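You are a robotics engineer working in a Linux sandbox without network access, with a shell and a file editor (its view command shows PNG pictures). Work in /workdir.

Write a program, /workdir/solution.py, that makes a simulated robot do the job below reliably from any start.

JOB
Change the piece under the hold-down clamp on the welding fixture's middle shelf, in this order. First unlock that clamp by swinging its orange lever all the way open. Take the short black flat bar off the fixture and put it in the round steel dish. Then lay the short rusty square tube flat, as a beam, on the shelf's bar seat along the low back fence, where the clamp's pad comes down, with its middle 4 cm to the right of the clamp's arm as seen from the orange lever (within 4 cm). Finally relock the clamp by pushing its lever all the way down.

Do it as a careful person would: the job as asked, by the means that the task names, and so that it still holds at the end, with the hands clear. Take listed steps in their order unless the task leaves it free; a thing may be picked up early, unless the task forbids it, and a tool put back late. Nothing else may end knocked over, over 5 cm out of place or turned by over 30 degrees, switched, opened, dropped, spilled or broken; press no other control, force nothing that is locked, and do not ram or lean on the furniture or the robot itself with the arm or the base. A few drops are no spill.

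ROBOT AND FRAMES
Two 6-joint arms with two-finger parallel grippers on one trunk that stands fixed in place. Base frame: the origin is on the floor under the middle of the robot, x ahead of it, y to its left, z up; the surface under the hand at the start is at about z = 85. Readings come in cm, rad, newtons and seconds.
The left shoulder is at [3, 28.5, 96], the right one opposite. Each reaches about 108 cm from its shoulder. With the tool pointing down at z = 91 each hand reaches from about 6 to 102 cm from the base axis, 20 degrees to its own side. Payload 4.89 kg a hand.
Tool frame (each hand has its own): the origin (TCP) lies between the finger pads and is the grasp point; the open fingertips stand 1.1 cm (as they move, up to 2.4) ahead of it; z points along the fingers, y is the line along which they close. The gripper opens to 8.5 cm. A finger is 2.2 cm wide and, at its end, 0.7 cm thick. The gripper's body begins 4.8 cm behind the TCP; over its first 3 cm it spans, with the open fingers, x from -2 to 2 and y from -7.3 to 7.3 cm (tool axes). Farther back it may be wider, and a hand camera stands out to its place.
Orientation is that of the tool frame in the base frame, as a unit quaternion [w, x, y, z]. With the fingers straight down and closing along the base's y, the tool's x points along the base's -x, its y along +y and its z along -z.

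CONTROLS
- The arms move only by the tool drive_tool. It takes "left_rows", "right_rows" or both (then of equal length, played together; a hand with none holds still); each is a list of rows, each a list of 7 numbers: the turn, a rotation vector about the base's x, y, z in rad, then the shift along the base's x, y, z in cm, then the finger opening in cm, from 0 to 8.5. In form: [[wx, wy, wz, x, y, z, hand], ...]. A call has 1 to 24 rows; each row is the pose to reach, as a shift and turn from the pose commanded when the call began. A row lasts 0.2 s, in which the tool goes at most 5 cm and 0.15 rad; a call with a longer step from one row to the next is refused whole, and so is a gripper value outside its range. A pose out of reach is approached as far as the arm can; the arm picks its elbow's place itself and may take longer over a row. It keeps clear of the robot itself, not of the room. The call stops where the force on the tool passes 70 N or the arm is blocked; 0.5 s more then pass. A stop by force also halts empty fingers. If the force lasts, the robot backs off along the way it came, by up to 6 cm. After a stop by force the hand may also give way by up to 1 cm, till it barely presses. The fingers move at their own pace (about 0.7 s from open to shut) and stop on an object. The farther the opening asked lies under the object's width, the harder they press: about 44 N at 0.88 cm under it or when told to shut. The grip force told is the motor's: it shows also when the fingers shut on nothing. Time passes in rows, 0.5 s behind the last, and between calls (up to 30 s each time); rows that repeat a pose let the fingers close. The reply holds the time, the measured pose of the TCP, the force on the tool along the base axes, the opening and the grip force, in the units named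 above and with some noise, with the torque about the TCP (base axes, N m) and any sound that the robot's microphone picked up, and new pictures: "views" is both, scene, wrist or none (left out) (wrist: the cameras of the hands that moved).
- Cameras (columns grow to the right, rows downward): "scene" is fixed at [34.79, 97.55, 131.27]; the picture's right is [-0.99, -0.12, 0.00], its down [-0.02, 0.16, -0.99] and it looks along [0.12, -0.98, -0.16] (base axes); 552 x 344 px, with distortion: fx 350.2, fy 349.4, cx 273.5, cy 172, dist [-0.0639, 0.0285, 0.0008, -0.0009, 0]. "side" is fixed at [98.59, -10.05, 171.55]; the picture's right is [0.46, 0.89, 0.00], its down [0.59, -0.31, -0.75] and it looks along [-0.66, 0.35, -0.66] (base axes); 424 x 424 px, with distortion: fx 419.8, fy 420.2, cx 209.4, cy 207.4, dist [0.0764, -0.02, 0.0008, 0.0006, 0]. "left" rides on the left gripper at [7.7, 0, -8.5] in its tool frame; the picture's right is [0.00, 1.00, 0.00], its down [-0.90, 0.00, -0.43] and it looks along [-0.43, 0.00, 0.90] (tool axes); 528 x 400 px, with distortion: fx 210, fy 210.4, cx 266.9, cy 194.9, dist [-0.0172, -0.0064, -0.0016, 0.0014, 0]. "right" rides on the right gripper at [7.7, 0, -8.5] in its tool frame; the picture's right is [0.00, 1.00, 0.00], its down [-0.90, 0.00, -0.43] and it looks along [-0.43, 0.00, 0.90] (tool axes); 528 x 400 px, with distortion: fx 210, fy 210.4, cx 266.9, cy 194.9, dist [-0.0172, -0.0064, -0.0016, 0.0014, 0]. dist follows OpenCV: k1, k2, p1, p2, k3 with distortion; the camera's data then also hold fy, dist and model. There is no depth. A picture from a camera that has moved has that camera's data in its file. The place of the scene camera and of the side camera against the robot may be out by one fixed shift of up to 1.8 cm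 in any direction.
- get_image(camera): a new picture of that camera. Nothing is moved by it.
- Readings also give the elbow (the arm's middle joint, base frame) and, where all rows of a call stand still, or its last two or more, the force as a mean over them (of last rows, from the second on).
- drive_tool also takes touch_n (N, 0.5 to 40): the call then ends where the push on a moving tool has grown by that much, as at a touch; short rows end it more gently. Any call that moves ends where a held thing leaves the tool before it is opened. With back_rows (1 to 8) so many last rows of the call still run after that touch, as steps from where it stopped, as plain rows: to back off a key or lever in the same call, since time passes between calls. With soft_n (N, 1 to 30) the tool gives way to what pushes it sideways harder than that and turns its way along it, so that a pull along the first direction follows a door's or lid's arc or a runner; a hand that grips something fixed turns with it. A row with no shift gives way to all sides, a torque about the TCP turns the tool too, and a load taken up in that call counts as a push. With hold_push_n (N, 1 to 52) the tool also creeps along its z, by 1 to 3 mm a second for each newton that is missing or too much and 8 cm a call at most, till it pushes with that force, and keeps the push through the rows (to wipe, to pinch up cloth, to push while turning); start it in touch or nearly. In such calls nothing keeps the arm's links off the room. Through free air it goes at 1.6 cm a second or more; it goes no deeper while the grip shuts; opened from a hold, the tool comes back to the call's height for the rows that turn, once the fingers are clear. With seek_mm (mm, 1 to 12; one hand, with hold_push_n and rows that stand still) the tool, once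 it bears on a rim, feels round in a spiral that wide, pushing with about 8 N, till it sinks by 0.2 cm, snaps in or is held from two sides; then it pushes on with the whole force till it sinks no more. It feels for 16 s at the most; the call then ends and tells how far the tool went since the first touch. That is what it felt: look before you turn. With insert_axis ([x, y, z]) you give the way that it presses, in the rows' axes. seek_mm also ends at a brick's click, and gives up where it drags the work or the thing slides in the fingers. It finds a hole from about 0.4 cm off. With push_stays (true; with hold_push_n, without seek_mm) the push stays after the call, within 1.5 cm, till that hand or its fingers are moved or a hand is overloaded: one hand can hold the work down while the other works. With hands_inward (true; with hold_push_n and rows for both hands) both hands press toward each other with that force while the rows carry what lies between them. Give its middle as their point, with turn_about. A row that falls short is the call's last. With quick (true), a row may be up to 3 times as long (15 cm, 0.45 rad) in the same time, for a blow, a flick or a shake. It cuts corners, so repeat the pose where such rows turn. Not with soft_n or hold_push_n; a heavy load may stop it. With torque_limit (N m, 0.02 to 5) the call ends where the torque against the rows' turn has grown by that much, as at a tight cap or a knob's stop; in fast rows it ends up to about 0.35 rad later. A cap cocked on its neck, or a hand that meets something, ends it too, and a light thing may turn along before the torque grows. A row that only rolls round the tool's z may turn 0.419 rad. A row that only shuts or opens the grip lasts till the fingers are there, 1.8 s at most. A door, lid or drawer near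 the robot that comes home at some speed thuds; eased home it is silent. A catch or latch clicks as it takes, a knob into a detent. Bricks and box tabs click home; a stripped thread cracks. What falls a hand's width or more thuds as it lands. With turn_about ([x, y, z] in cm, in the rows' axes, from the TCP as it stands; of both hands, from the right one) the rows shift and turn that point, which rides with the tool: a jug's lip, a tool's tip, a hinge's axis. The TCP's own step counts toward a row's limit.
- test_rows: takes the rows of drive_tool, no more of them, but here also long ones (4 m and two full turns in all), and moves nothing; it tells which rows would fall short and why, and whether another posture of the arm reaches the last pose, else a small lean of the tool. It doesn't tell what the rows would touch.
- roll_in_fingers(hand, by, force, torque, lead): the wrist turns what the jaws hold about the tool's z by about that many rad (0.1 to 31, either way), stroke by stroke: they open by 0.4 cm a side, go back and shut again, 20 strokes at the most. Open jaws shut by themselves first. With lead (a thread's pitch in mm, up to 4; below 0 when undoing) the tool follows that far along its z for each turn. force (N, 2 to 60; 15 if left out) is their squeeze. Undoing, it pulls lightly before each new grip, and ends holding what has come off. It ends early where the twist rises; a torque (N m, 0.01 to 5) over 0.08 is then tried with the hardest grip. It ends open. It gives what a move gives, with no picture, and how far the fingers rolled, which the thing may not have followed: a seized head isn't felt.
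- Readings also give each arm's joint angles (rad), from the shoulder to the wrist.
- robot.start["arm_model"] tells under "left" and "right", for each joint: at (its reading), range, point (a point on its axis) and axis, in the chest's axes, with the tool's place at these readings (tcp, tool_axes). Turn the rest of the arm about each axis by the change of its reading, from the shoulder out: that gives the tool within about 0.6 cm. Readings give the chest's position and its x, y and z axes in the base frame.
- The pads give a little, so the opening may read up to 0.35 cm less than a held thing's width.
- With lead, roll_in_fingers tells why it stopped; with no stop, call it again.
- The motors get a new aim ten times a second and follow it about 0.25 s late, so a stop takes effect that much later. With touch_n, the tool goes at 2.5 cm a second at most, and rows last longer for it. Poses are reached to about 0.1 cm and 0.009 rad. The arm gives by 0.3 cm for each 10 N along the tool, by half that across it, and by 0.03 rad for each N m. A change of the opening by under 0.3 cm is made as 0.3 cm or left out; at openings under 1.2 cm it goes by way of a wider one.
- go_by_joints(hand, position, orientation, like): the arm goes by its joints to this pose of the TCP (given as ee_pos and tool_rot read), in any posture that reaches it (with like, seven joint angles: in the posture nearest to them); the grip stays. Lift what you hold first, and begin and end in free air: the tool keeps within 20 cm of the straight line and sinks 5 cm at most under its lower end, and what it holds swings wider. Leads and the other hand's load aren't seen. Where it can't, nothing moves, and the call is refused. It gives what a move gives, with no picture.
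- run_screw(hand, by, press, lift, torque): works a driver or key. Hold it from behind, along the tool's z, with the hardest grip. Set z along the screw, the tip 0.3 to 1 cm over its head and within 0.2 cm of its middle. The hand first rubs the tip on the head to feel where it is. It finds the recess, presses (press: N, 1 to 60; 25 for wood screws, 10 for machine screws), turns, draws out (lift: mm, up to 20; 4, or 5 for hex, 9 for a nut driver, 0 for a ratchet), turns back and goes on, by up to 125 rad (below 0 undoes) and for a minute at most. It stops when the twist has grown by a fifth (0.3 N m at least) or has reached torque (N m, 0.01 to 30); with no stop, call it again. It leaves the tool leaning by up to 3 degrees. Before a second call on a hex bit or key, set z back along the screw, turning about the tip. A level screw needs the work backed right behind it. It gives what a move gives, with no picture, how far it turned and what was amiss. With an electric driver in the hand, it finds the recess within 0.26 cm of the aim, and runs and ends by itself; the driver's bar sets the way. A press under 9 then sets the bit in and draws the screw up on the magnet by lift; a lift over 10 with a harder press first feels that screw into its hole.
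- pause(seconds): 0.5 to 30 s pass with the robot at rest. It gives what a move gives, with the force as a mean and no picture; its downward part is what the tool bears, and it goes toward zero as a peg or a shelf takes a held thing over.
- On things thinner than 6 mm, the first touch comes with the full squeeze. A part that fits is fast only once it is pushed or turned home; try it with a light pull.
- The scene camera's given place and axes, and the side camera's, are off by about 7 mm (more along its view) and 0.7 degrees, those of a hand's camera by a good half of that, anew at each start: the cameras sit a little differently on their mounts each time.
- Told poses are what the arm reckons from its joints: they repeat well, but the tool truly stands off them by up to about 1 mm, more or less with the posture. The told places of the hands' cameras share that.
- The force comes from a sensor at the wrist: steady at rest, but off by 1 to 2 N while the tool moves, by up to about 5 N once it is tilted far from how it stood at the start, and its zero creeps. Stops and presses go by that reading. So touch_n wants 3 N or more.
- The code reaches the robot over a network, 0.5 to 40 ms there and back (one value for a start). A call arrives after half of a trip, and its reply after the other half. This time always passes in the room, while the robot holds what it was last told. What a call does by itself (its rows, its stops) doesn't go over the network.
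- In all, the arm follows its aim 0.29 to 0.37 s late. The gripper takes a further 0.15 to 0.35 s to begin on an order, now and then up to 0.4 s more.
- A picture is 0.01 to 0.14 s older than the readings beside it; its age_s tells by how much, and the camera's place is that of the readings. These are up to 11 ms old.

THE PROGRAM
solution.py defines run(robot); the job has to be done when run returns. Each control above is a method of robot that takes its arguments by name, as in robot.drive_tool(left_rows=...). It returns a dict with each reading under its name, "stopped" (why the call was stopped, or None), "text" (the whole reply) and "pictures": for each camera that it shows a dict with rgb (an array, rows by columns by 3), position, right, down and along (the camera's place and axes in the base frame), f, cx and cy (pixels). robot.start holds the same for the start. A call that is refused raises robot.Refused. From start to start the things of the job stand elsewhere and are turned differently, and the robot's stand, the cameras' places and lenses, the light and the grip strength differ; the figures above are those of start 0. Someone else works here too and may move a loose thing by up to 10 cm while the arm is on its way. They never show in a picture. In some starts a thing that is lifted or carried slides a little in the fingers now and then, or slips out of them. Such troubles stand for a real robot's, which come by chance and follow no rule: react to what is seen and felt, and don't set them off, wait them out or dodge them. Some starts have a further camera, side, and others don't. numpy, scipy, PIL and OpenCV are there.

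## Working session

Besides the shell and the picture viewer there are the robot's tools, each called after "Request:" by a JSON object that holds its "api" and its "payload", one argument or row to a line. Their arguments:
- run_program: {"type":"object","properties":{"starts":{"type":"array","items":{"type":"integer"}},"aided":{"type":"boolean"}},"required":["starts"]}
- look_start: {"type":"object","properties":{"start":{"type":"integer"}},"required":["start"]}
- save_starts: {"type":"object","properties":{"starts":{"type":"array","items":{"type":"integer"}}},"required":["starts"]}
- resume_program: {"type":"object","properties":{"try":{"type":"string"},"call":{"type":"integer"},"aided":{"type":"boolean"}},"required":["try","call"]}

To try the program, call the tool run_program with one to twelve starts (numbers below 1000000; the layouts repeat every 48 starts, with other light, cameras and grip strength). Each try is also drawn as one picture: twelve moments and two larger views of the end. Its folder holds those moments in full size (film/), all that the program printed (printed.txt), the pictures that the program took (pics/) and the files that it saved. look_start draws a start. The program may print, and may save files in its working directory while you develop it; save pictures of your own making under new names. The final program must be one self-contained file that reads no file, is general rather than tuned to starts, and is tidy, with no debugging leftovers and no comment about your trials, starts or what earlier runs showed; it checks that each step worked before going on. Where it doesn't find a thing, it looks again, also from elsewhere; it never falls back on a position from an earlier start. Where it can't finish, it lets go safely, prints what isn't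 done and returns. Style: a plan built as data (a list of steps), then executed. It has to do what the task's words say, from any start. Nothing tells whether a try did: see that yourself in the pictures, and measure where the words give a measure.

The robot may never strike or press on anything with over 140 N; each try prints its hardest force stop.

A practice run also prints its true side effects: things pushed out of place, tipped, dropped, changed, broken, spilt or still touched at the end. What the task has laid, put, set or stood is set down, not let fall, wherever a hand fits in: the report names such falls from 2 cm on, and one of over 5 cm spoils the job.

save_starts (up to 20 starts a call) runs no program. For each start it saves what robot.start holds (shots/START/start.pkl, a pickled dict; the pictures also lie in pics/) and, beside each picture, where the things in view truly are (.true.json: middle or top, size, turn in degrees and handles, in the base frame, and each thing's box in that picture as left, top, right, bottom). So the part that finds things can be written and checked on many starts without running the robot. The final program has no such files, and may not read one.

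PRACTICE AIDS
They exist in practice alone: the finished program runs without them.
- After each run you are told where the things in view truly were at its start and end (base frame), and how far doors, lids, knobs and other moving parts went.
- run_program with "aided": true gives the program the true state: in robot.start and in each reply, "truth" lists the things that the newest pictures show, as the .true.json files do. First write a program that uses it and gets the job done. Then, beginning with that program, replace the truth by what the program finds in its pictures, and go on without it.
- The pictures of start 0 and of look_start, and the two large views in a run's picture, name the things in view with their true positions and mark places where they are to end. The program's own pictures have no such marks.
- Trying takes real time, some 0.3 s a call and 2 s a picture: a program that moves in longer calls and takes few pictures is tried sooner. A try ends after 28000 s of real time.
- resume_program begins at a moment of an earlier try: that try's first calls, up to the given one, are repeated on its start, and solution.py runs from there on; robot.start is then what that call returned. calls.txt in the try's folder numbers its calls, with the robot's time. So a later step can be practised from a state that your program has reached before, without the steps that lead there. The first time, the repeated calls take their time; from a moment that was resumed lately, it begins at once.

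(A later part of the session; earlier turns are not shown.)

```bash
cd /workdir && cat dev/parts/d_moves.py dev/parts/e_eyes.py
```

```text
# ------------------------------------------------------------------ choosing how to move a piece

Hold = namedtuple("Hold", "cost grip width")        # grip: the tool's pose in the piece's frame
Move = namedtuple("Move", "cost arm hold spot")     # spot: the piece's pose at the end
Push = namedtuple("Push", "arm way")                # way: above, behind the piece, pushed, backed off, above
Drag = namedtuple("Drag", "arm way")                # way: above, on the piece, dragged, above

BODY_SPACE = 0.7                        # least space left round all of the arm but the fingers
TAKING_GAP, LEAVING_GAP = 2.2, 1.0      # how much wider than a piece the fingers open round it
SHELF_HAVEN = (8.5, -6.3, SHELF_TOP)    # the place on the shelf where a piece is easiest to take
PUSH_RUN_UP, PUSH_SLACK = 2.0, 0.4      # a push begins so far off a piece, and moves it so much too little


def make_hold(piece, end, roll, along, lean):
    """A grip along cm from the middle, leaning in over that end, the tips short of the far face."""
    width, depth = piece.size[1:] if roll % 180 == 0 else piece.size[:0:-1]
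    angle, short = np.radians(lean), 1.3 if depth > 3 else 0.2
    rise = finger_reach(width) * np.cos(angle) + FINGER_HALF_WIDTH * abs(np.sin(angle)) + short - depth / 2
    grip = turn("z", end) @ turn("x", roll) @ shift(-along, 0, rise) @ turn("y", -lean) @ DOWN
    return Hold(0.6 * abs(along) + abs(lean) * (0.3 if depth < 2 else 0.08), grip, width)


def holds(piece):
    """The grips that will carry a piece, the firmest first.

    Near a bar's end, one on its faces may lean far, and one on its thin edges hardly at all.
    """
    found, flat = [], piece.size[1] > piece.size[2]
    for end, roll, along in itertools.product((0, 180), (0, 90, 180, 270), (0, 1.5, 2.5, 3, 3.5, 4, 4.5, 5, -3, -4.5)):
        leans = (0, 10, 23, 27, -10, -20, -35)
        if flat and abs(along) > 3:
            leans = leans + (32, 38, 45, 55) * (along > 0) if roll % 180 else (0, 10, -10)
        found += [make_hold(piece, end, roll, along, lean) for lean in leans]
    return sorted(found, key=lambda hold: hold.cost)


def ways_to_lie(piece, place, yaws, lean=50):
    """Spots (cost, pose) for a piece on a place; a bar may be left leaning on a long edge, to tip flat."""
    width, height = piece.size[1:]
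    poses = [(0.0, shift(z=height / 2))]
    if width > height:
        poses += [(1.0, shift(y=-side * width / 2) @ turn("x", side * lean) @ shift(0, side * width / 2, height / 2))
                  for side in (-1, 1)]
    return [(cost, place @ turn("z", yaw) @ pose @ turn("x", roll))
            for cost, pose in poses for yaw in yaws for roll in range(0, 360, 180 if width > height else 90)]


def fingertips(tool, way, height=3.0):
    """Points on the shut fingertips, up to a height over the lowest, and the one that leads along a way."""
    across = np.linspace(-1, 1, 9)
    points = apply(tool, list(itertools.product(FINGER_HALF_WIDTH * across, 0.7 * across, [finger_reach(0)])))
    points = points[points[:, 2] < points[:, 2].min() + height]
    return points, np.average(points, axis=0, weights=np.exp(points @ way / 0.1))


class Planner:
    """Finds an arm, a grip and a place for the next move of a piece."""

    def __init__(self, room):
        self.room = room
        self.random = np.random.default_rng(0)
        self.doubt = 0.0        # grows with each failure, so that the same move is not tried for ever

    def whim(self, count=None):
        return self.random.uniform(0, self.doubt, count)

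    @staticmethod
    def hold_of(load):
        """The grip in which a piece is held."""
        return Hold(0.0, np.linalg.inv(load.pose), np.abs(load.pose[1, :3]) @ load.size)

    def way_in(self, tool, loaded):
        """Tool poses from free air to the pose in which a piece is taken or left."""
        if not self.room.on_shelf(tool):
            near = shift(z=2.7) @ tool if loaded else tool @ shift(z=-2.7)
            return [shift(z=12 if loaded and self.room.over_dish(tool) else 6.3) @ near, near, tool]
        if tool[2, 2] > -0.5:
            steps = [(-6.5, -4.5, 2.5, 0), (-0.7, -1, 2, 0)] if loaded else [(-5.5, -3, 0, 0)]
        else:
            steps = [(-3.5, -6, 2.2, 10), (-0.7, -1, 2, 2)] if loaded else [(-0.5, -0.5, 6, 7), (0, 0, 1.5, 0)]
        local = self.room.local(tool)
        return [self.room.clamp @ shift(*local[:3, 3] + (x, y, z)) @ turn("y", -tilt) @ shift(*-local[:3, 3]) @ local
                for x, y, z, tilt in steps] + [tool]

    def way_out(self, arm, tool, loaded):
        """The way in, backward from as far as the hand has come."""
        return [pose for pose in self.way_in(tool, loaded)[-2::-1] if gap(pose, tool)[0] > gap(arm.pose, tool)[0]]

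    def room_for(self, arm, piece, tools, openings):
        """For tool poses at a piece: the free space round arm and wrist, or -100 if they will not do."""
        free = self.room.free_at(arm, tools, opening=max(openings), fingers=False, skip=piece.name)
        free[free < BODY_SPACE] = -100
        for opening in openings:
            left = np.flatnonzero(free > 0)
            free[left[self.room.free_at(arm, tools[left], opening=opening, skip=piece.name) < 0.03]] = -100
        return free

    def can_enter(self, arm, piece, hold, tool, opening):
        """Whether the hand can come and go there, both empty and with the piece."""
        load = piece._replace(pose=np.linalg.inv(hold.grip))
        for loaded, width, carried in ((False, opening, None), (True, hold.width, load)):
            way = self.way_in(tool, loaded)
            if (self.room.free_along(arm, way, opening=width, skip=piece.name) < 0
                    or self.room.free_along(arm, way, opening=width, skip=piece.name, fingers=False) < BODY_SPACE
                    or self.room.free_at(arm, way[:1], opening=width, load=carried, skip=piece.name)[0] < BODY_SPACE):
                return False
        return True

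    def best_spot(self, arm, piece, hold, spots, start):
        """The cheapest of the spots (cost, pose) to leave a piece on that is held so, or None."""
        costs, poses = np.array([cost for cost, _ in spots]), np.array([pose for _, pose in spots])
        tools = poses @ hold.grip
        free = self.room_for(arm, piece, tools, (hold.width, hold.width + LEAVING_GAP))
        way = np.linalg.norm((arm.linkage.stances(tools) - arm.linkage.stances(start[None])) * STANCE_WEIGHTS, axis=1)
        costs = costs + 0.02 * way + 0.5 * np.maximum(4 - free, 0) + self.whim(len(costs))
        for index in sorted(np.flatnonzero(free > 0), key=costs.__getitem__)[:6]:
            if self.can_enter(arm, piece, hold, tools[index], hold.width + LEAVING_GAP):
                return Move(costs[index], arm, hold, poses[index])
        return None

    def best_move(self, piece, spots):
        """The cheapest way to carry a piece to one of the spots, or None."""
        best, choices = None, holds(piece)
        tools = np.array([piece.pose @ hold.grip for hold in choices])
        for arm, extra in zip(self.room.arms, (0.0, 3.0)):
            for width in {hold.width for hold in choices}:
                fitting = np.flatnonzero([hold.width == width for hold in choices] & (tools[:, 2, 2] < 0.1))
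                free = self.room_for(arm, piece, tools[fitting], (width, width + TAKING_GAP))
                for index, space in zip(fitting[free > 0], free[free > 0]):
                    hold = choices[index]
                    cost = extra + hold.cost + 0.5 * max(4 - space, 0) + self.whim()
                    if best is not None and cost >= best.cost:
                        continue
                    move = self.best_spot(arm, piece, hold, spots, tools[index])
                    if (move is not None and (best is None or cost + move.cost < best.cost)
                            and self.can_enter(arm, piece, hold, tools[index], width + TAKING_GAP)):
                        best = move._replace(cost=cost + move.cost)
        return best

    def best_push(self, piece, distance):
        """A way for the shut fingers to push a piece by its end, that far to the left; or None."""
        onward = piece.pose[:3, 0] * np.sign(piece.pose[1, 0] * distance)
        end = piece.pose[:3, 3] - onward * piece.size[0] / 2
        low = corners(piece)[:, 2].min()
        frame = (shift(*end[:2], low + 0.75 * (end[2] - low))
                 @ turn("z", np.degrees(np.arctan2(onward[1], onward[0]))))
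        stages = [(-PUSH_RUN_UP, 6), (-PUSH_RUN_UP, 0), (abs(distance), 0),
                  (abs(distance) - 1.2, 0), (abs(distance) - 1.2, 6)]
        costs, ways = [], []
        for yaw, dip, roll in itertools.product(range(-80, 81, 10), range(0, 76, 15), (0, 90, 180, 270)):
            tool = turn("z", yaw) @ turn("y", 90 + dip) @ turn("z", roll)
            points, lead = fingertips(tool, (1, 0, 0), 1.25 * (end[2] - low))
            tool = shift(-points[:, 0].max(), -lead[1], -points[:, 2].min()) @ tool
            ways.append([frame @ shift(x) @ tool @ shift(z=-back) for x, back in stages])
            costs.append(0.01 * abs(yaw) + 1.2 * (lead[2] - points[:, 2].min()))
        best = self.best_stroke(piece, np.array(ways), costs)
        return best and Push(*best)

    def best_stroke(self, piece, ways, costs):
        """The arm, and the cheapest of some ways for its shut fingers at a piece that is free; or None."""
        ranked = []
        for arm, extra in zip(self.room.arms, (0.0, 10.0)):
            free = np.min([self.room_for(arm, piece, tools, [0.0]) for tools in ways.swapaxes(0, 1)], axis=0)
            ranked += [(extra + costs[index] - min(free[index], 3) + self.whim(), index, arm)
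                       for index in np.flatnonzero(free > 0)]
        for _, index, arm in sorted(ranked, key=lambda entry: entry[0]):
            if self.room.free_along(arm, list(ways[index]), opening=0.0, skip=piece.name) > 0.1:
                return arm, ways[index]
        return None

    def dragged(self, piece, point, step):
        """Where a piece ends when a point of it is drawn along: it swivels past what its far part meets."""
        room, pose = self.room, piece.pose
        low = apply(np.linalg.inv(room.clamp), corners(piece))[:, 2].min()
        boxes = [box for box in room.boxes() if box[5] > low + 0.3 and box[5] != PLATE_TOP]
        others, balls = room.loose_balls(skip=piece.name), piece_balls(piece._replace(pose=np.eye(4)))
        swivels = np.array([turn("z", angle) for angle in (0, -4, 4, -8, 8)])

        def space(poses):
            points = apply(poses, balls[:, :3])
            return (np.minimum(room.fixture_distance(points, boxes), ball_distance(points, others) - 0.5)
                    - balls[:, 3]).min(axis=-1)

        least, count = min(space(pose), 0) - 0.15, int(np.ceil(np.linalg.norm(step)))
        for index in range(count):
            poses = shift(*point + step * (index + 1) / count) @ swivels @ shift(*-point - step * index / count) @ pose
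            free = space(poses) > least
            if not free.any():
                break
            pose = poses[free.argmax()]
        return pose

    def best_drag(self, piece):
        """A way for the shut fingers to bear on a piece's top and drag it into the open; or None."""
        room, choices, on_shelf = self.room, [], self.room.on_shelf(piece.pose)
        havens = [room.clamp @ shift(*SHELF_HAVEN)] if on_shelf else self.free_places(piece)

        def way_left(pose):
            return min(((haven - pose)[:3, 3] * (1, 1, 0) for haven in havens), key=np.linalg.norm)

        way, top = way_left(piece.pose), np.abs(piece.pose[2, 1:3]) @ piece.size[1:] / 2
        for along, angle in itertools.product((0, -2.5, 2.5, -4.8, 4.8), range(-80, 81, 20)):
            point = apply(piece.pose, [(along, 0, 0)])[0] + (0, 0, top)
            share = min(np.cos(np.radians(angle / 1.5)), 8 / (np.linalg.norm(way) + 0.1))
            step = turn("z", angle)[:3, :3] @ way * share
            gain = np.linalg.norm(way) - np.linalg.norm(way_left(self.dragged(piece, point, step)))
            xs, ys, _ = apply(np.linalg.inv(room.clamp), [point, point + step]).T
            if not on_shelf and xs[1] < PLATE_FRONT:
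                step[2] = TABLE_Z + 2 * top - point[2]
            if gain > 0.5 and (ys.min() > SHELF_RIGHT or not on_shelf):     # it would tip over the shelf's edge
                choices.append((3 * self.whim() - gain - 0.15 * (point - piece.pose[:3, 3]) @ step / 8, point, step))
        costs, tools = [], []
        for yaw, dip, roll in itertools.product(range(-90, 91, 15), (15, 22, 30, 45, 65, 90), (0, 90, 180, 270)):
            tool = turn("z", yaw) @ turn("y", 90 + dip) @ turn("z", roll)
            points, lead = fingertips(tool, (0, 0, -1))
            tools.append(shift(-lead[0], -lead[1], -points[:, 2].min()) @ tool)
            costs.append(0.003 * abs(yaw) + 0.01 * (90 - dip))
        for _, point, step in sorted(choices, key=lambda choice: choice[0]):
            on = shift(*point) @ np.array(tools)
            above = shift(z=1.5) @ on @ shift(z=-3)
            ways = np.stack([above, on, shift(*step) @ on, shift(*step) @ above], axis=1)
            best = self.best_stroke(piece, ways, costs)
            if best:
                return Drag(*best)
        return None

    def best_relay(self, piece, goal_spots):
        """A move to a place on the table from which the piece can go on to its goal, or None."""
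        spots = self.table_spots(piece)
        for _ in range(10):
            move = self.best_move(piece, spots) if spots else None
            if move is None:
                return None
            flat = shift(*move.spot[:3, 3]) @ turn("z", heading(move.spot))
            if self.best_move(piece._replace(pose=resting(piece, flat, TABLE_Z)), goal_spots):
                return move
            spots = [(cost, pose) for cost, pose in spots
                     if gap(pose, move.spot)[0] > 2 or abs(pose[:3, 0] @ move.spot[:3, 0]) < 0.9]
        return None

    def dish_spots(self, piece):
        return ways_to_lie(piece, self.room.dish @ shift(z=DISH_SEAT_Z), range(0, 360, 15), lean=58)

    def seat(self, piece, offset=TUBE_OFFSET):
        """The piece's pose on the seat, that far along the fence from the clamp's arm."""
        width, height = piece.size[1:]
        return self.room.clamp @ shift(FENCE_FACE - 0.17 - width / 2, offset, SHELF_TOP + height / 2) @ turn("z", 90)

    def seat_spots(self, piece):
        """On the seat; or, for a hand that cannot get over it, short of it, to be pushed on."""
        places = [(0.0, self.seat(piece)), (6.0, self.seat(piece, TUBE_OFFSET - 2.2))]
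        return [(cost, pose) for cost, place in places
                for _, pose in ways_to_lie(piece, place @ shift(z=-piece.size[2] / 2), (0, 180))]

    def free_places(self, piece):
        """Places on the table with room all round, the best first."""
        others, found = self.room.loose_balls(skip=piece.name), []
        for x, y in itertools.product((-19, -14), range(-36, 25, 6)):
            place = self.room.clamp @ shift(x, y, TABLE_TOP)
            space = ball_distance(place[None, :3, 3], others)[0]
            if space > 10:
                found.append((0.3 * max(13 - space, 0) + 0.03 * abs(y + 12) + 0.1 * abs(x + 19), place))
        return [place for _, place in sorted(found, key=lambda entry: entry[0])]

    def table_spots(self, piece):
        return [(0.12 * rank + cost, pose) for rank, place in enumerate(self.free_places(piece)[:8])
                for cost, pose in ways_to_lie(piece, place, range(0, 360, 45))]


# ------------------------------------------------------------------ looking

CAMERA = np.array([7.7, 0.0, -8.5])             # the hand's camera in the tool frame
SIGHT = np.array([-0.26, 0.0, 0.966])           # its line of sight that passes clear of the fingers

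# What to look at (in the clamp's frame), from how far, and the hand's tilt and roll for it.
TABLE_SIGHTS = [((-17, 2, TABLE_TOP), 42, 15, -45), ((-17, -14, TABLE_TOP), 42, 0, 0),
                ((-17, -32, TABLE_TOP), 42, 15, 45)]
SHELF_SIGHTS = [((4, -2, SHELF_TOP), 27, 30, 0), ((4, -2, SHELF_TOP), 27, 30, 90)]
PLATE_SIGHTS = [((5, -13, TABLE_TOP), 36, 45, 0), ((5, 12, TABLE_TOP), 36, 45, 0)]
# Where to search for a lost piece, and the score from which a sighting is then followed up.
SEARCHES = [(TABLE_SIGHTS, CLEAR), (SHELF_SIGHTS, CLEAR), (PLATE_SIGHTS, FAINT + 0.03)]


class Eyes:
    """Takes the cameras to where they can see, and keeps the room up to date."""

    def __init__(self, robot, room):
        self.robot, self.room = robot, room
        self.left, self.right = room.arms
        self.measured = False       # whether the fixture's place is known exactly
        self.tried = []             # the pieces as they seemed to lie before each move

    def view(self, spot, distance, tilt=0, roll=0, lean=0, extent=3.0):
        """A picture of a spot in the clamp's frame, from a new place as near to the wished-for one as can be."""
        room = self.room
        point = apply(room.clamp, [spot])[0]
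        choices = np.array(list(itertools.product(
            (-15, 0, 15, 30, 45, 60), range(-135, 181, 45), (-40, -20, 0, 20, 40), (1.0, 1.25))))
        poses = np.tile(np.eye(4), (len(choices), 1, 1))
        poses[:, :3, :3] = (room.clamp[:3, :3] @ Rotation.from_euler(
            "YXZ", choices[:, [0, 2, 1]] * [-1, 1, 1], degrees=True).as_matrix() @ DOWN[:3, :3])
        cameras = point - distance * choices[:, 3:] * (poses[:, :3, :3] @ SIGHT)
        poses[:, :3, 3] = cameras - poses[:, :3, :3] @ CAMERA
        costs = np.abs(choices - [tilt, roll, lean, 1.0]) @ [1.0, 0.4, 1.0, 80.0]
        shares = np.linspace(0.3, 1, 15)[:, None]
        sight = room.fixture_distance(point + shares * (cameras[:, None] - point))
        costs += 40 * np.maximum(extent * (1 - shares[:, 0]) + 0.5 - sight, 0).max(axis=1)
        ranked = []
        for arm, extra in ((self.left, 0), (self.right, 40)):
            free = room.free_at(arm, poses, opening=8.5, load=arm.load)
            stale = 40 * np.all(np.transpose(gap(poses, arm.pose)) < (5, 20), axis=1)
            ranked += [(costs[index] + stale[index] + extra, index, arm)
                       for index in np.flatnonzero(free > room.MARGIN)]
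        for _, index, arm in sorted(ranked, key=lambda entry: entry[0])[:4]:
            arm.opening = 8.5 if arm.load is None else arm.opening
            with suppress(NoWay):
                room.travel(arm, poses[index])
                return arm.look()
        raise NoWay("no camera can be taken to where it should look")

    def find_fixture(self):
        """Places the clamp roughly, calibrates the hands' cameras on the table, then measures the clamp."""
        room = self.room
        views = [arm.look() for arm in room.arms]
        fixed = [View(self.robot.get_image(camera=name)["pictures"][name])
                 for name in self.robot.start["pictures"] if name not in ("left", "right")]
        room.clamp = spot_clamp(views + fixed)
        for tilt, y in ((25, 20), (25, 0), (10, 35), (45, 15)):
            if room.clamp is None:
                room.travel(self.left, shift(34, y, 142) @ turn("y", -tilt) @ DOWN)
                views.append(self.left.look())
                room.clamp = spot_clamp(views + fixed)
        if room.clamp is None:
            raise Trouble("the middle clamp's orange lever is nowhere to be seen")
        table = self.views(TABLE_SIGHTS)
        room.clamp = calibrate(views + table, room.clamp)
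        shelf = self.views(SHELF_SIGHTS)
        clamp = fit_clamp(shelf, room.clamp)
        if clamp is None:
            raise Trouble("the shelf could not be measured")
        room.clamp = clamp
        room.dish = find_dish(table, room)
        for piece, pictures in ((TUBE, table), (BAR, shelf)):
            score, seen = find_piece(pictures, piece, room)
            self.note(piece, seen if score > FAINT else None)
        self.measured = True

    def views(self, sights):
        """Pictures from as many of the sights as can be reached."""
        views = []
        for sight in sights:
            with suppress(NoWay):
                views.append(self.view(*sight))
        return views

    def note(self, piece, seen):
        if seen is None:
            self.room.pieces.pop(piece.name, None)
        else:
            self.room.pieces[piece.name] = seen
        return seen

    def close_view(self, pose, again=False):
        spot = self.room.local(pose)[:3, 3]
        if spot[2] > SHELF_TOP - 3:
            return self.view(spot + (0, -1, 0), 24, tilt=15, roll=45 if again else 90)
        return self.view(spot, 27, tilt=30 * again, roll=45 * again, extent=6.0)

    def confirm(self, piece, sure=True):
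        """Looks closely at where a piece is thought to be; twice, unless it surely was there and still is.

        A sighting counts for more where the piece surely was, and for less where moves came to nothing.
        """
        room, expected = self.room, self.note(piece, piece)
        views = [self.close_view(piece.pose)]
        if room.in_dish(piece.pose):
            room.dish = find_dish(views, room)
        score, seen = find_piece(views, piece, room, reach=10)
        if score < CLEAR or not sure or gap(seen.pose, piece.pose)[0] > 2:
            piece = self.note(piece, seen if score > CLEAR else piece)
            views.append(self.close_view(piece.pose, again=True))
            score, seen = find_piece(views, piece, room, reach=6)

        def seen_as(other):
            return seen is not None and seen.name == other.name and gap(seen.pose, other.pose)[0] < 1.0

        failures = min(sum(map(seen_as, self.tried)), 4)
        return Sighting(score + 0.08 * (sure and seen_as(expected)) - 0.05 * failures, seen)

    def search(self, piece):
        """Yields sightings of a piece from close by: where it was last seen, then wherever it seems to show."""
        room, leads = self.room, []
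        if piece.name in room.pieces:
            yield self.confirm(room.pieces[piece.name])
        for sights, least in SEARCHES:
            leads += sightings(self.views(sights), piece, room)
            for _ in range(3):
                score, lead = likeliest(leads)
                if score > least:
                    yield self.confirm(lead, sure=False)
                    leads = [other for other in leads if gap(other.piece.pose, lead.pose)[0] > 5]

    def locate(self, piece):
        """The piece as it lies now; None if there are only faint sightings, the best of which is noted."""
        best = Sighting(FAINT, None)
        for seen in self.search(piece):
            best = likeliest([best, seen])
            self.note(piece, best.piece)
            if best.score > CLEAR:
                return best.piece
        if best.piece is None:
            raise Trouble(f"the {piece.name} is nowhere to be seen")
        return None

    def locate_dish(self):
        room = self.room
        if room.dish is not None:
            room.dish = find_dish([self.close_view(room.dish)], room)
        if room.dish is None:
            room.dish = find_dish(self.views(TABLE_SIGHTS), room)
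        if room.dish is None:
            raise Trouble("the dish is nowhere to be seen")

    def lever_angle(self):
        room = self.room
        for roll, lean in ((90, 20), (45, 0), (-45, -20)):
            room.lever = fit_lever([self.view((-5, 0, 1), 26, tilt=30, roll=roll, lean=lean)], room.clamp)
            if room.lever is not None:
                return room.lever
        raise Trouble("the lever's angle could not be seen")
```

```bash
cd /workdir && cat dev/parts/c_view.py dev/parts/c_vision.py
```

```text
# ------------------------------------------------------------------ pictures

def finger_hulls(opening):
    """Corner points (tool frame) of convex shapes that cover what the hand's camera sees of the hand."""
    half, tip = opening / 2, finger_reach(opening)
    pad = [(1.1, half, tip), (1.1, half + 0.8, tip), (1.1, half, tip - 4.0), (1.1, half + 1.2, tip - 4.0)]
    links = [(1.4, half, tip - 3.7), (1.4, half + 2.0, tip - 3.7), (2.0, half + 1.4, tip - 4.6),
             (1.4, half + 4.0, tip - 5.4), (1.4, half + 4.0, -8.5), (2.0, 0.5, -6.4), (2.0, 0.5, -8.5)]
    body = [(3.0, 0.0, -6.0), (3.0, 2.0, -6.0), (3.8, 3.0, -8.5), (3.8, 0.0, -8.5)]
    return [np.array([(x * ahead, y * side, z) for x, y, z in shape for ahead in (-1, 1)])
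            for shape in (pad, links, body) for side in (-1, 1)]


class View:
    """One picture, with its camera's pose and, for a hand's camera, the hand that took it."""

    def __init__(self, picture, arm=None):
        self.rgb = np.asarray(picture["rgb"], np.float32)
        self.told = shift(*picture["position"])
        axes = np.array([picture["right"], picture["down"], picture["along"]], float).T
        self.told[:3, :3] = Rotation.from_matrix(axes).as_matrix()
        self.focus = np.array([picture["f"], picture.get("fy", picture["f"])], float)
        self.centre = np.array([picture["cx"], picture["cy"]], float)
        self.dist = np.array(picture.get("dist", np.zeros(5)), float)
        self.arm = arm
        self.shade = cv2.GaussianBlur(np.log(self.rgb + 20), (0, 0), 0.7)     # differences in it are contrasts
        self.slopes = np.dstack([np.gradient(self.shade, axis=axis) for axis in (1, 0)])
        self.tone = cv2.GaussianBlur(self.shade @ np.float32([[2, 6], [2, -3], [2, -3]]) / 6, (0, 0), 1.6)
        self.clear = np.pad(np.ones(np.subtract(self.rgb.shape[:2], 4), np.float32), 2)
        if arm is not None:
            self.tool = arm.pose
            for hull in finger_hulls(arm.width):
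                self.clear[ndimage.binary_dilation(self.outline(apply(self.tool, hull)), iterations=2)] = 0

    @property
    def pose(self):
        return self.told if self.arm is None else self.told @ self.arm.mount

    def project(self, points):
        """The pixels (column, row) at which points appear."""
        pose = self.pose
        local = (np.asarray(points, float) - pose[:3, 3]) @ pose[:3, :3]
        depth = np.maximum(local[..., 2], 0.05)
        x, y = local[..., 0] / depth, local[..., 1] / depth
        k1, k2, p1, p2, k3 = self.dist
        square = np.minimum(x * x + y * y, 3.0)
        gain = 1 + square * (k1 + square * (k2 + square * k3)) + 2 * (p1 * y + p2 * x).clip(-0.01, 0.01)
        return np.stack([x * gain + p2 * square, y * gain + p1 * square], axis=-1) * self.focus + self.centre

    def on_level(self, pixels, height):
        """The points at that height which the pixels show."""
        pose = self.pose
        flat = cv2.undistortPoints(((pixels - self.centre) / self.focus).reshape(-1, 1, 2), np.eye(3), self.dist)
        rays = np.column_stack([flat[:, 0], np.ones(len(flat))]) @ pose[:3, :3].T
        return pose[:3, 3] + rays * (height - pose[2, 3]) / rays[:, 2:]

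    def outline(self, points):
        """The mask of the pixels that a convex body with these corners covers."""
        pixels = self.project(points).clip(-2000, 2000).astype(np.float32)
        hull = np.round(16 * cv2.convexHull(pixels)).astype(np.int32)
        return cv2.fillConvexPoly(np.zeros(self.rgb.shape[:2], np.uint8), hull, 1, shift=4).astype(bool)

    def without(self, frame, boxes):
        """This view with the pixels left out that boxes in a frame cover."""
        view, camera = copy.copy(self), self.pose
        for box in boxes:
            points = apply(frame, list(itertools.product(*(np.linspace(*span, 9) for span in np.reshape(box, (3, 2))))))
            ahead = (points - camera[:3, 3]) @ camera[:3, 2] > 0.4 * np.linalg.norm(points - camera[:3, 3], axis=1)
            if ahead.any():
                view.clear = view.clear * ~self.outline(points[ahead])
        return view

    @staticmethod
    def sample(image, pixels):
        """An image's values at pixels; zero outside the picture."""
        flat = np.resize(pixels.astype(np.float32), (pixels.size // 2000 + 1, 1000, 2))
        values = cv2.remap(image, flat, None, cv2.INTER_LINEAR).reshape(-1, *image.shape[2:])
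        return values[:pixels.size // 2].reshape(pixels.shape[:-1] + image.shape[2:])

    def plan(self, frame, xs, ys):
        """The picture's shade on a grid in a frame's xy plane, and where that can be seen."""
        pixels = self.project(apply(frame, np.stack(np.meshgrid(xs, ys, [0.0], indexing="ij"), axis=-1)[:, :, 0]))
        return self.sample(self.shade, pixels), self.sample(self.clear, pixels)

    def orange(self):
        """The mask of the pixels that have a lever handle's colour."""
        red, green, blue = np.moveaxis(self.rgb, -1, 0)
        return (red > 2 * blue + 15) & (red > 1.5 * green) & (green > blue) & (red > 85) & (self.clear > 0)


# ------------------------------------------------------------------ finding the fixture

Blob = namedtuple("Blob", "view pixel match")


def handle_outline(view, clamp, angle=LEVER_SHUT):
    """The pixels that the orange handle covers; its edges are well rounded."""
    half = HANDLE_SIZE / 2
    points = [sign * (half - 0.4 * (1 - face)) for face in np.eye(3) for sign in itertools.product((-1, 1), repeat=3)]
    return view.outline(apply(clamp @ turn("y", angle) @ shift(*HANDLE_MIDDLE), points))


def overlap(first, second):
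    return np.count_nonzero(first & second) / max(np.count_nonzero(first | second), 1)


def clamp_behind(view, pixel):
    """The clamp's frame if its shut handle is what shows at that pixel."""
    point = view.on_level(pixel[None], TABLE_Z - TABLE_TOP + HANDLE_MIDDLE[2])[0]
    return shift(*point - HANDLE_MIDDLE)


def handle_blobs(view):
    """The orange patches in a picture that have the shape of the shut handle."""
    labels, _ = ndimage.label(view.orange())
    blobs = []
    for label in np.flatnonzero(np.bincount(labels.ravel()) > 20)[1:]:
        patch = labels == label
        pixel = np.argwhere(patch).mean(axis=0)[::-1]
        blobs.append(Blob(view, pixel, overlap(patch, handle_outline(view, clamp_behind(view, pixel)))))
    return [blob for blob in blobs if blob.match > 0.45]


def spot_clamp(views):
    """The clamp's frame, roughly, from where at least two pictures show its handle; or None."""
    blobs = [blob for view in views for blob in handle_blobs(view)]

    def errors(clamp, group):
        middle = apply(clamp, [HANDLE_MIDDLE])[0]
        return np.array([(blob.view.project(middle) - blob.pixel) / blob.view.focus for blob in group])

    guesses = [clamp_behind(blob.view, blob.pixel) for blob in blobs]
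    groups = [[blob for blob, error in zip(blobs, errors(guess, blobs)) if np.hypot(*error) < 0.06]
              for guess in guesses]
    support = [sum(blob.match for blob in group) for group in groups]
    if max(support, default=0) < 1.45:
        return None
    best = np.argmax(support)
    fit = least_squares(lambda place: errors(shift(*place) @ guesses[best], groups[best]).ravel(), [0.0, 0.0])
    return shift(*fit.x) @ guesses[best]


def table_holes(view, clamp):
    """The pixels of the middles of the holes in the table's free front part."""
    step = 0.125
    xs, ys = np.arange(TABLE_FRONT + 0.5, PLATE_FRONT - 1.5, step), np.arange(TABLE_RIGHT, TABLE_LEFT, step)
    table = clamp @ shift(z=TABLE_TOP)
    shade, seen = view.plan(table, xs, ys)
    along_x, along_y = np.gradient(shade.mean(axis=-1), step)
    lines = (along_x + 1j * along_y) ** 2 / (along_x ** 2 + along_y ** 2 + 0.3 ** 2)    # which way edges run
    offsets = np.add.outer(np.arange(-10, 11), 1j * np.arange(-10, 11)) * step
    ring = np.exp(2j * np.angle(offsets) - ((np.abs(offsets) - HOLE_RADIUS) / 0.15) ** 2)
    ring /= np.abs(ring).sum()
    roundness = cv2.filter2D(lines.real, -1, ring.real) + cv2.filter2D(lines.imag, -1, ring.imag)
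    roundness *= ndimage.minimum_filter(seen, 21) > 0.99
    peaks = np.argwhere((roundness > 0.35) & (roundness == ndimage.maximum_filter(roundness, 21)))
    rows, columns = np.clip(peaks, 1, np.array(roundness.shape) - 2).T

    def summit(down, right):
        before, after = roundness[rows - down, columns - right], roundness[rows + down, columns + right]
        return step * (after - before) / (4 * roundness[rows, columns] - 2 * before - 2 * after + 1e-6)

    return view.project(apply(table, np.column_stack([xs[rows] + summit(1, 0), ys[columns] + summit(0, 1), 0 * rows])))


def calibrate(views, clamp):
    """Corrects the mounts of the hands' cameras until the table's holes show on a true grid.

    Returns the clamp's frame, turned square to that grid.
    """
    arms = list({view.arm.side: view.arm for view in views}.values())
    holes = [table_holes(view, clamp) for view in views]
    if sum(len(pixels) for pixels in holes) < 60:
        raise Trouble("too few of the table's holes can be seen")
    points = np.vstack([view.on_level(pixels, TABLE_Z) for view, pixels in zip(views, holes) if len(pixels)])

    def phases(yaw):
        return np.exp(2j * np.pi * apply(turn("z", -yaw), points)[:, :2] / HOLE_PITCH).mean(axis=0)

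    yaw = max(np.arange(-20, 20.1, 0.25), key=lambda yaw: np.abs(phases(yaw)).sum())
    grid = turn("z", yaw) @ shift(*np.angle(phases(yaw)) * HOLE_PITCH / (2 * np.pi), TABLE_Z)
    nodes = np.round(apply(np.linalg.inv(grid), points) / HOLE_PITCH) * HOLE_PITCH
    nodes = np.split(nodes, np.cumsum([len(pixels) for pixels in holes])[:-1])

    def errors(values):
        for arm, change in zip(arms, values[3:].reshape(-1, 6)):
            arm.mount = shift(*change[:3]) @ turn("xyz", change[3:])
        frame = grid @ shift(*values[:2]) @ turn("z", values[2])
        return np.concatenate([(view.project(apply(frame, spots)) - pixels).ravel()
                               for view, spots, pixels in zip(views, nodes, holes)] + [0.3 * values[3:]])

    fit = least_squares(errors, np.zeros(3 + 6 * len(arms)), loss="cauchy", f_scale=0.4)
    DEBUG.update(fit=fit, holes=holes, grid=grid @ shift(*fit.x[:2]) @ turn("z", fit.x[2]))
    if np.median(np.abs(errors(fit.x))) > 0.6:
        raise Trouble("the table's holes do not show on a grid")
    for arm in arms:
        arm.table_tone = np.median(np.vstack([
            view.sample(view.tone, view.project(apply(grid, spots + (2.5, 0, 0)))[None])[0]
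            for view, spots in zip(views, nodes) if view.arm is arm and len(spots)] or [arm.table_tone]), axis=0)
    return shift(*clamp[:3, 3]) @ turn("z", yaw + fit.x[2])
DEBUG = {}


# ------------------------------------------------------------------ fitting shapes to edges

FAINT_EDGE = 0.05       # a slope of a picture's shade, per pixel, that counts as half an edge
LEVEL = np.array([0.2, 0.2, 0, 0, 0, 2.0])      # the spread of the search for a thing on a known level


def stretches(*points):
    """A line through points, cut into stretches (n x 2 x 3) about 3 cm long."""
    cuts = [np.linspace(a, b, max(round(np.linalg.norm(np.subtract(b, a)) / 3), 1) + 1)
            for a, b in zip(points, points[1:])]
    return np.array([line[index:index + 2] for line in cuts for index in range(len(line) - 1)])


def edge_strength(view, poses, lines):
    """For each pose and stretch: how clearly an edge runs there, and how well it can be seen, both up to 1."""
    ends = view.project(apply(poses, lines.reshape(-1, 3))).astype(np.float32).reshape(len(poses), -1, 2, 2)
    run = ends[:, :, 1:] - ends[:, :, :1]
    pixels = ends[:, :, :1] + np.linspace(0.08, 0.92, 8, dtype=np.float32)[:, None] * run
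    length = np.linalg.norm(run, axis=-1, keepdims=True)
    slopes, seen = view.sample(view.slopes, pixels), view.sample(view.clear, pixels)
    across = (slopes[..., :3] * run[..., 1:] - slopes[..., 3:] * run[..., :1]) / (length + 1e-3)
    across *= (seen / (np.linalg.norm(slopes, axis=-1) + FAINT_EDGE))[..., None]
    return (np.linalg.norm(across.sum(axis=2), axis=-1) / (seen.sum(axis=2) + 1e-3),
            seen.mean(axis=2) * np.minimum(length[..., 0, 0] / 10, 1))


def match(views, poses, lines, weigh=lambda cameras: 1.0):
    """For each pose, how well the pictures bear out a shape's edges; weigh(cameras) tells which count."""
    if len(poses) > 2000:
        return np.concatenate([match(views, part, lines, weigh) for part in np.array_split(poses, len(poses) // 1000)])
    total, count, least = np.zeros(len(poses)), 0.0, 1.0
    for view in views:
        strength, seen = edge_strength(view, poses, lines)
        weights = weigh(apply(np.linalg.inv(poses), view.pose[None, :3, 3])[:, 0]) * np.ones_like(seen)
        total += (strength * seen * weights).sum(axis=1)
        count += (seen * np.maximum(weights, 0)).sum(axis=1)
        least = np.maximum(least, 0.7 * np.maximum(weights, 0).sum(axis=1))
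    return total / np.maximum(count, least)


def climb(score, pose, spread, frame=None):
    """The best-scoring pose near a given one, and its score.

    spread tells how far to look along and round the axes of frame (the base's, at the pose).
    """
    random = np.random.default_rng(0)
    frame = shift(*pose[:3, 3]) if frame is None else frame
    for scale in 0.75 ** np.arange(10):
        steps = np.vstack([np.zeros(6), random.normal(size=(30 * np.count_nonzero(spread), 6)) * spread * scale])
        nudges = np.tile(np.eye(4), (len(steps), 1, 1))
        nudges[:, :3, :3] = Rotation.from_rotvec(steps[:, 3:], degrees=True).as_matrix()
        nudges[:, :3, 3] = steps[:, :3]
        poses = frame @ nudges @ relative(frame, pose)
        scores = score(poses)
        pose = poses[scores.argmax()]
    return pose, scores.max()


def lattice(frame, area, steps, yaws=(0,)):
    """Poses all over an area (x from, x to, y from, y to) of a frame's xy plane."""
    low, high = np.reshape(area, (2, 2)).T
    reach = np.linalg.norm(high - low) / 2
    grid = np.stack(np.meshgrid(*(np.arange(-reach, reach, step) for step in steps), [0.0]), axis=-1).reshape(-1, 3)
    stacks = []
    for yaw in yaws:
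        points = apply(shift(*(low + high) / 2) @ turn("z", yaw), grid)
        points = points[((points[:, :2] > low) & (points[:, :2] < high)).all(axis=1)]
        stacks.append(np.tile(frame @ turn("z", yaw), (len(points), 1, 1)))
        stacks[-1][:, :3, 3] = apply(frame, points)
    return np.concatenate(stacks)


def best_apart(poses, scores, count):
    """The best-scoring poses, leaving out those close to a better one."""
    poses, chosen = poses[np.argsort(-scores)[:200 * count]], []
    while len(poses) and len(chosen) < count:
        chosen.append(poses[0])
        poses = poses[(gap(poses, poses[0])[0] > 1.0) | (np.abs(poses[:, :3, 0] @ poses[0, :3, 0]) < 0.985)]
    return chosen


# ------------------------------------------------------------------ finding the loose things

TONES = {BAR.name: (-0.35, -0.052), TUBE.name: (-0.07, 0.066)}      # brightness and redness, against the table's
TONE_SPREAD = np.array([0.5, 0.025])        # shadows change the brightness much and the redness little
CLEAR, FAINT = 0.36, 0.21       # the score of a sighting that leaves no doubt, and the least that may be true

Sighting = namedtuple("Sighting", "score piece")


def box_edges(views, size):
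    """The function that scores poses of a box by its edges, which must not run on past its ends."""
    lines, faces, worth = [], [], []
    for axis, signs in itertools.product(range(3), itertools.product((-1, 1), repeat=2)):
        face, way = np.insert(signs, axis, 0), np.eye(3)[axis]
        middle, half = face * size / 2, size[axis] / 2
        beyond = [(-half - 3, -half - 0.5, -0.5), (half + 0.5, half + 3, -0.5)]
        spans = [(-half, half, 1.5)] if axis else [(-half, half, 1.0), *beyond]
        for first, last, weight in spans:
            for line in stretches(middle + first * way, middle + last * way):
                lines.append(line)
                faces.append(face)
                worth.append(weight)

    def weigh(cameras):
        facing = (cameras[:, None] * np.array(faces) > size / 2).sum(axis=-1)
        return np.array([0.0, 1.0, 0.6])[facing] * worth

    return lambda poses: match(views, poses, np.array(lines), weigh)


def likeness(views, poses, piece):
    """For each pose, how well the top face shows the piece's colour, up to 1."""
    length, width, height = piece.size
    spots = [(x * (length / 2 - 0.6), y * (width / 2 - 0.5), height / 2)
             for x in np.linspace(-1, 1, 9) for y in (-1, 1)]
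    total, count = np.zeros(len(poses)), 0.0
    for view in views:
        pixels = view.project(apply(poses, spots))
        errors = (view.sample(view.tone, pixels) - view.arm.table_tone - TONES[piece.name]) / TONE_SPREAD
        seen = view.sample(view.clear, pixels)
        total, count = total + (seen * np.exp(-0.5 * (errors ** 2).sum(axis=-1))).sum(axis=1), count + seen.sum(axis=1)
    return (total / np.maximum(count, 0.7 * len(spots))) ** 0.75


def tipped(poses, size, clamp):
    """Level poses on the base plate, tipped down to the table where their middle is out over its edge."""
    edge = clamp @ shift(PLATE_FRONT, 0, PLATE_TOP)
    local = relative(edge, poses)
    overhang = np.abs(local[:, 0, :2]) @ size[:2] / 2 - local[:, 0, 3]
    angles = np.arcsin((PLATE_TOP - TABLE_TOP) / np.maximum(overhang, 2.5)) * (local[:, 0, 3] < 0)
    tips = np.tile(np.eye(4), (len(poses), 1, 1))
    tips[:, :3, :3] = Rotation.from_rotvec(np.outer(angles, (0, -1, 0))).as_matrix()
    return edge @ tips @ local


def find_box(views, piece, clamp, floor, area):
    """The likeliest poses, with their scores, of a piece that lies on a floor with its middle in an area."""
    _, width, height = piece.size
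    edges = box_edges(views, piece.size)

    def lie(poses):
        return tipped(poses, piece.size, clamp) if floor == PLATE_TOP else poses

    def score(poses):
        return edges(lie(poses)) * likeness(views, lie(poses), piece)

    sides = np.vstack([stretches((-4.5, y, height / 2), (4.5, y, height / 2)) for y in (-width / 2, width / 2)])
    poses = lattice(clamp @ shift(z=floor + height / 2), area, (2.5, 0.3), range(0, 180, 4))
    alike = likeness(views, lie(poses), piece) if len(poses) else np.empty(0)
    poses, alike = poses[alike > 0.35], alike[alike > 0.35]
    if not len(poses):
        return []
    rough = best_apart(poses, match(views, lie(poses), sides) * alike, 60)
    slid = np.array([pose @ shift(x) for pose in rough for x in np.arange(-4, 4.1, 0.25)])
    found = [climb(score, pose, LEVEL) for pose in best_apart(slid, score(slid), 6)]
    return [(best, lie(pose[None])[0]) for pose, best in found]


def places(room):
    """Where a piece may lie: the height of its underside and the area of its middle, in the clamp's frame."""
    found = [(SHELF_TOP, (SHELF_FRONT, FENCE_FACE - 0.4, SHELF_RIGHT - 0.5, SHELF_LEFT)),
             (TABLE_TOP, (TABLE_FRONT + 2, PLATE_FRONT - 0.5, TABLE_RIGHT + 2, TABLE_LEFT)),
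             (PLATE_TOP, (PLATE_FRONT - 6, 14, -30, 30))]
    if room.dish is not None:
        x, y, z = room.local(room.dish)[:3, 3]
        found.append((z + DISH_SEAT_Z - 0.4, (x - 1.5, x + 1.5, y - 1.5, y + 1.5)))
    return found


def can_lie(piece, floor, room):
    """Whether a piece that seems to lie on a floor can really do so."""
    xs = apply(np.linalg.inv(room.clamp), corners(piece))[:, 0]
    if floor == TABLE_TOP:
        return (xs.mean() > TABLE_FRONT + 2 and xs.max() < PLATE_FRONT + 0.6
                and (room.dish is None or gap(piece.pose, room.dish)[0] > DISH_RIM))
    return floor != PLATE_TOP or xs.max() > PLATE_FRONT - 0.3


def sightings(views, piece, room, reach=None):
    """Where the piece may lie now, within reach of where it was or anywhere; a fallen bar may stand on edge."""
    length, width, height = piece.size
    sizes = {0: piece.size, 90: np.array([length, height, width])} if width > height else {0: piece.size}
    near = None if reach is None else room.local(piece.pose)[:3, 3]
    found = []
    for (floor, area), (roll, size) in itertools.product(places(room), sizes.items()):
        if roll and floor == SHELF_TOP:
            continue
        if reach is not None:
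            area = np.clip(np.reshape(area, (2, 2)), near[:2, None] - reach, near[:2, None] + reach)
            if abs(near[2] - floor) > 8 or np.ptp(area, axis=1).min() < 0.5:
                continue
        clutter = SHELF_CLUTTER + room.clamp_boxes() if floor == SHELF_TOP else LOW_CLUTTER
        box, bare = piece._replace(size=size), [view.without(room.clamp, clutter) for view in views]
        found += [Sighting(score - 0.05 * bool(roll), piece._replace(pose=pose @ turn("x", roll)))
                  for score, pose in find_box(bare, box, room.clamp, floor, area)
                  if can_lie(box._replace(pose=pose), floor, room)]
    DEBUG["piece"] = sorted([(s, p.pose) for s, p in found], key=lambda entry: -entry[0])
    return found


def likeliest(found):
    return max(found, key=lambda seen: seen.score, default=Sighting(0.0, None))


def find_piece(views, piece, room, reach=None):
    """The likeliest sighting of a piece; if it is looked for near where it was, with the same end and side up."""
    score, seen = likeliest(sightings(views, piece, room, reach))
    if seen is not None and reach is not None:
        rolls = range(0, 360, 180 if piece.size[1] > piece.size[2] else 90)
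        alike = [seen.pose @ turn("z", end) @ turn("x", roll) for end in (0, 180) for roll in rolls]
        seen = seen._replace(pose=min(alike, key=lambda pose: gap(pose, piece.pose)[1]))
    return Sighting(score, seen)


def fit_held(view, load):
    """The piece in the hand as it lies now: it may have slid along or out, or turned between the fingers."""
    edges, meant = box_edges([view], load.size), view.tool @ load.pose

    def score(poses):
        """Of poses that look alike, the one nearest to the meant grip is believed."""
        slide = np.abs(relative(poses, view.tool) - np.linalg.inv(load.pose))[:, :3, 3]
        return (edges(poses) - 0.06 * slide[:, 0] - 0.2 * np.minimum(slide[:, 1] + slide[:, 2], 0.95)
                - 0.005 * gap(poses, meant)[1])

    turned = np.array([view.tool @ turn("y", angle) @ shift(z=z) @ load.pose
                       for angle in range(-18, 19, 2) for z in np.arange(-0.2, 2.1, 0.2)])
    poses = (turned[:, None] @ [shift(x) for x in np.arange(-4, 4.01, 0.1)]).reshape(-1, 4, 4)
    pose, _ = climb(score, poses[score(poses).argmax()], np.array([0.1, 0.07, 0.1, 0, 1.0, 0]), view.tool)
    DEBUG["held"] = score(pose[None])[0], score(meant[None])[0]
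    pose = relative(view.tool, pose)
    return load._replace(pose=shift(y=load.pose[1, 3] - pose[1, 3]) @ pose)


def find_dish(views, room):
    """The pose of the dish's foot, near where it was if that is known; or None."""
    ring = np.array([(np.cos(angle), np.sin(angle), 0) for angle in np.linspace(0, 2 * np.pi, 25)])
    rim = np.vstack([stretches(*ring * (DISH_RIM + side) + (0, 0, DISH_HEIGHT - 0.1)) for side in (-0.3, 0.2)])

    def score(poses):
        return match(views, poses, rim)

    area = np.array([(TABLE_FRONT + 2, PLATE_FRONT - 6), (TABLE_RIGHT, TABLE_LEFT)])
    if room.dish is not None:
        area[1] = room.local(room.dish)[1, 3] + np.array([-11, 11])
    poses = lattice(room.clamp @ shift(z=TABLE_TOP), area, (0.35, 0.35))
    found = [climb(score, pose, LEVEL * (1, 1, 0, 0, 0, 0)) for pose in best_apart(poses, score(poses), 3)]
    DEBUG["dish"] = found
    pose, best = max(found, key=lambda entry: entry[1])
    unmoved = room.dish is not None and gap(pose, room.dish)[0] < 1.0
    return pose if best > (0.3 if unmoved else 0.45) else None


def fit_lever(views, clamp):
    """The lever's angle, which is that of a stop if it is close to one; None if the handle does not show."""
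    angles = np.arange(LEVER_SHUT - 5, LEVER_OPEN + 6, 0.5)
    scores = np.zeros(len(angles))
    for view in views:
        outlines = [handle_outline(view, clamp, angle) & (view.clear > 0) for angle in angles]
        orange = view.orange() & ndimage.binary_dilation(np.any(outlines, axis=0), iterations=3)
        scores = np.maximum(scores, [overlap(orange, outline) * (outline.sum() > 300) for outline in outlines])
    angle = angles[scores.argmax()]
    DEBUG["lever"] = scores.max(), angle
    if scores.max() < 0.65:
        return None
    return LEVER_SHUT if angle < LEVER_SHUT + 3.2 else LEVER_OPEN if angle > LEVER_OPEN - 3.2 else angle


def fit_clamp(views, rough):
    """The clamp's frame, from the edges of the shelf, of the clamp's foot and of the fence; or None."""
    def level(z, *points):
        return stretches(*[(x, y, z) for x, y in points])

    lines = np.vstack([
        level(SHELF_TOP, (6, SHELF_RIGHT), (SHELF_FRONT, SHELF_RIGHT), (SHELF_FRONT, -2.5)),
        level(SHELF_TOP + 0.3, (2.85, -0.8), (2.85, -2.4), (-5.1, -2.4), (-5.1, -0.6)),
        level(FENCE_TOP, (FENCE_FACE, FENCE_RIGHT), (FENCE_FACE, 1.0))])

    def score(poses):
        return match(views, poses, lines)

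    poses = lattice(rough, (-2.5, 2.5, -2.5, 2.5), (0.1, 0.1))
    clamp, best = climb(score, poses[score(poses).argmax()], LEVEL * (0.3, 0.3, 0, 0, 0, 0))
    DEBUG["clamp"] = best, np.sort(score(poses[gap(poses, clamp)[0] > 0.45]))[-1]
    return clamp if best > 0.5 else None
```

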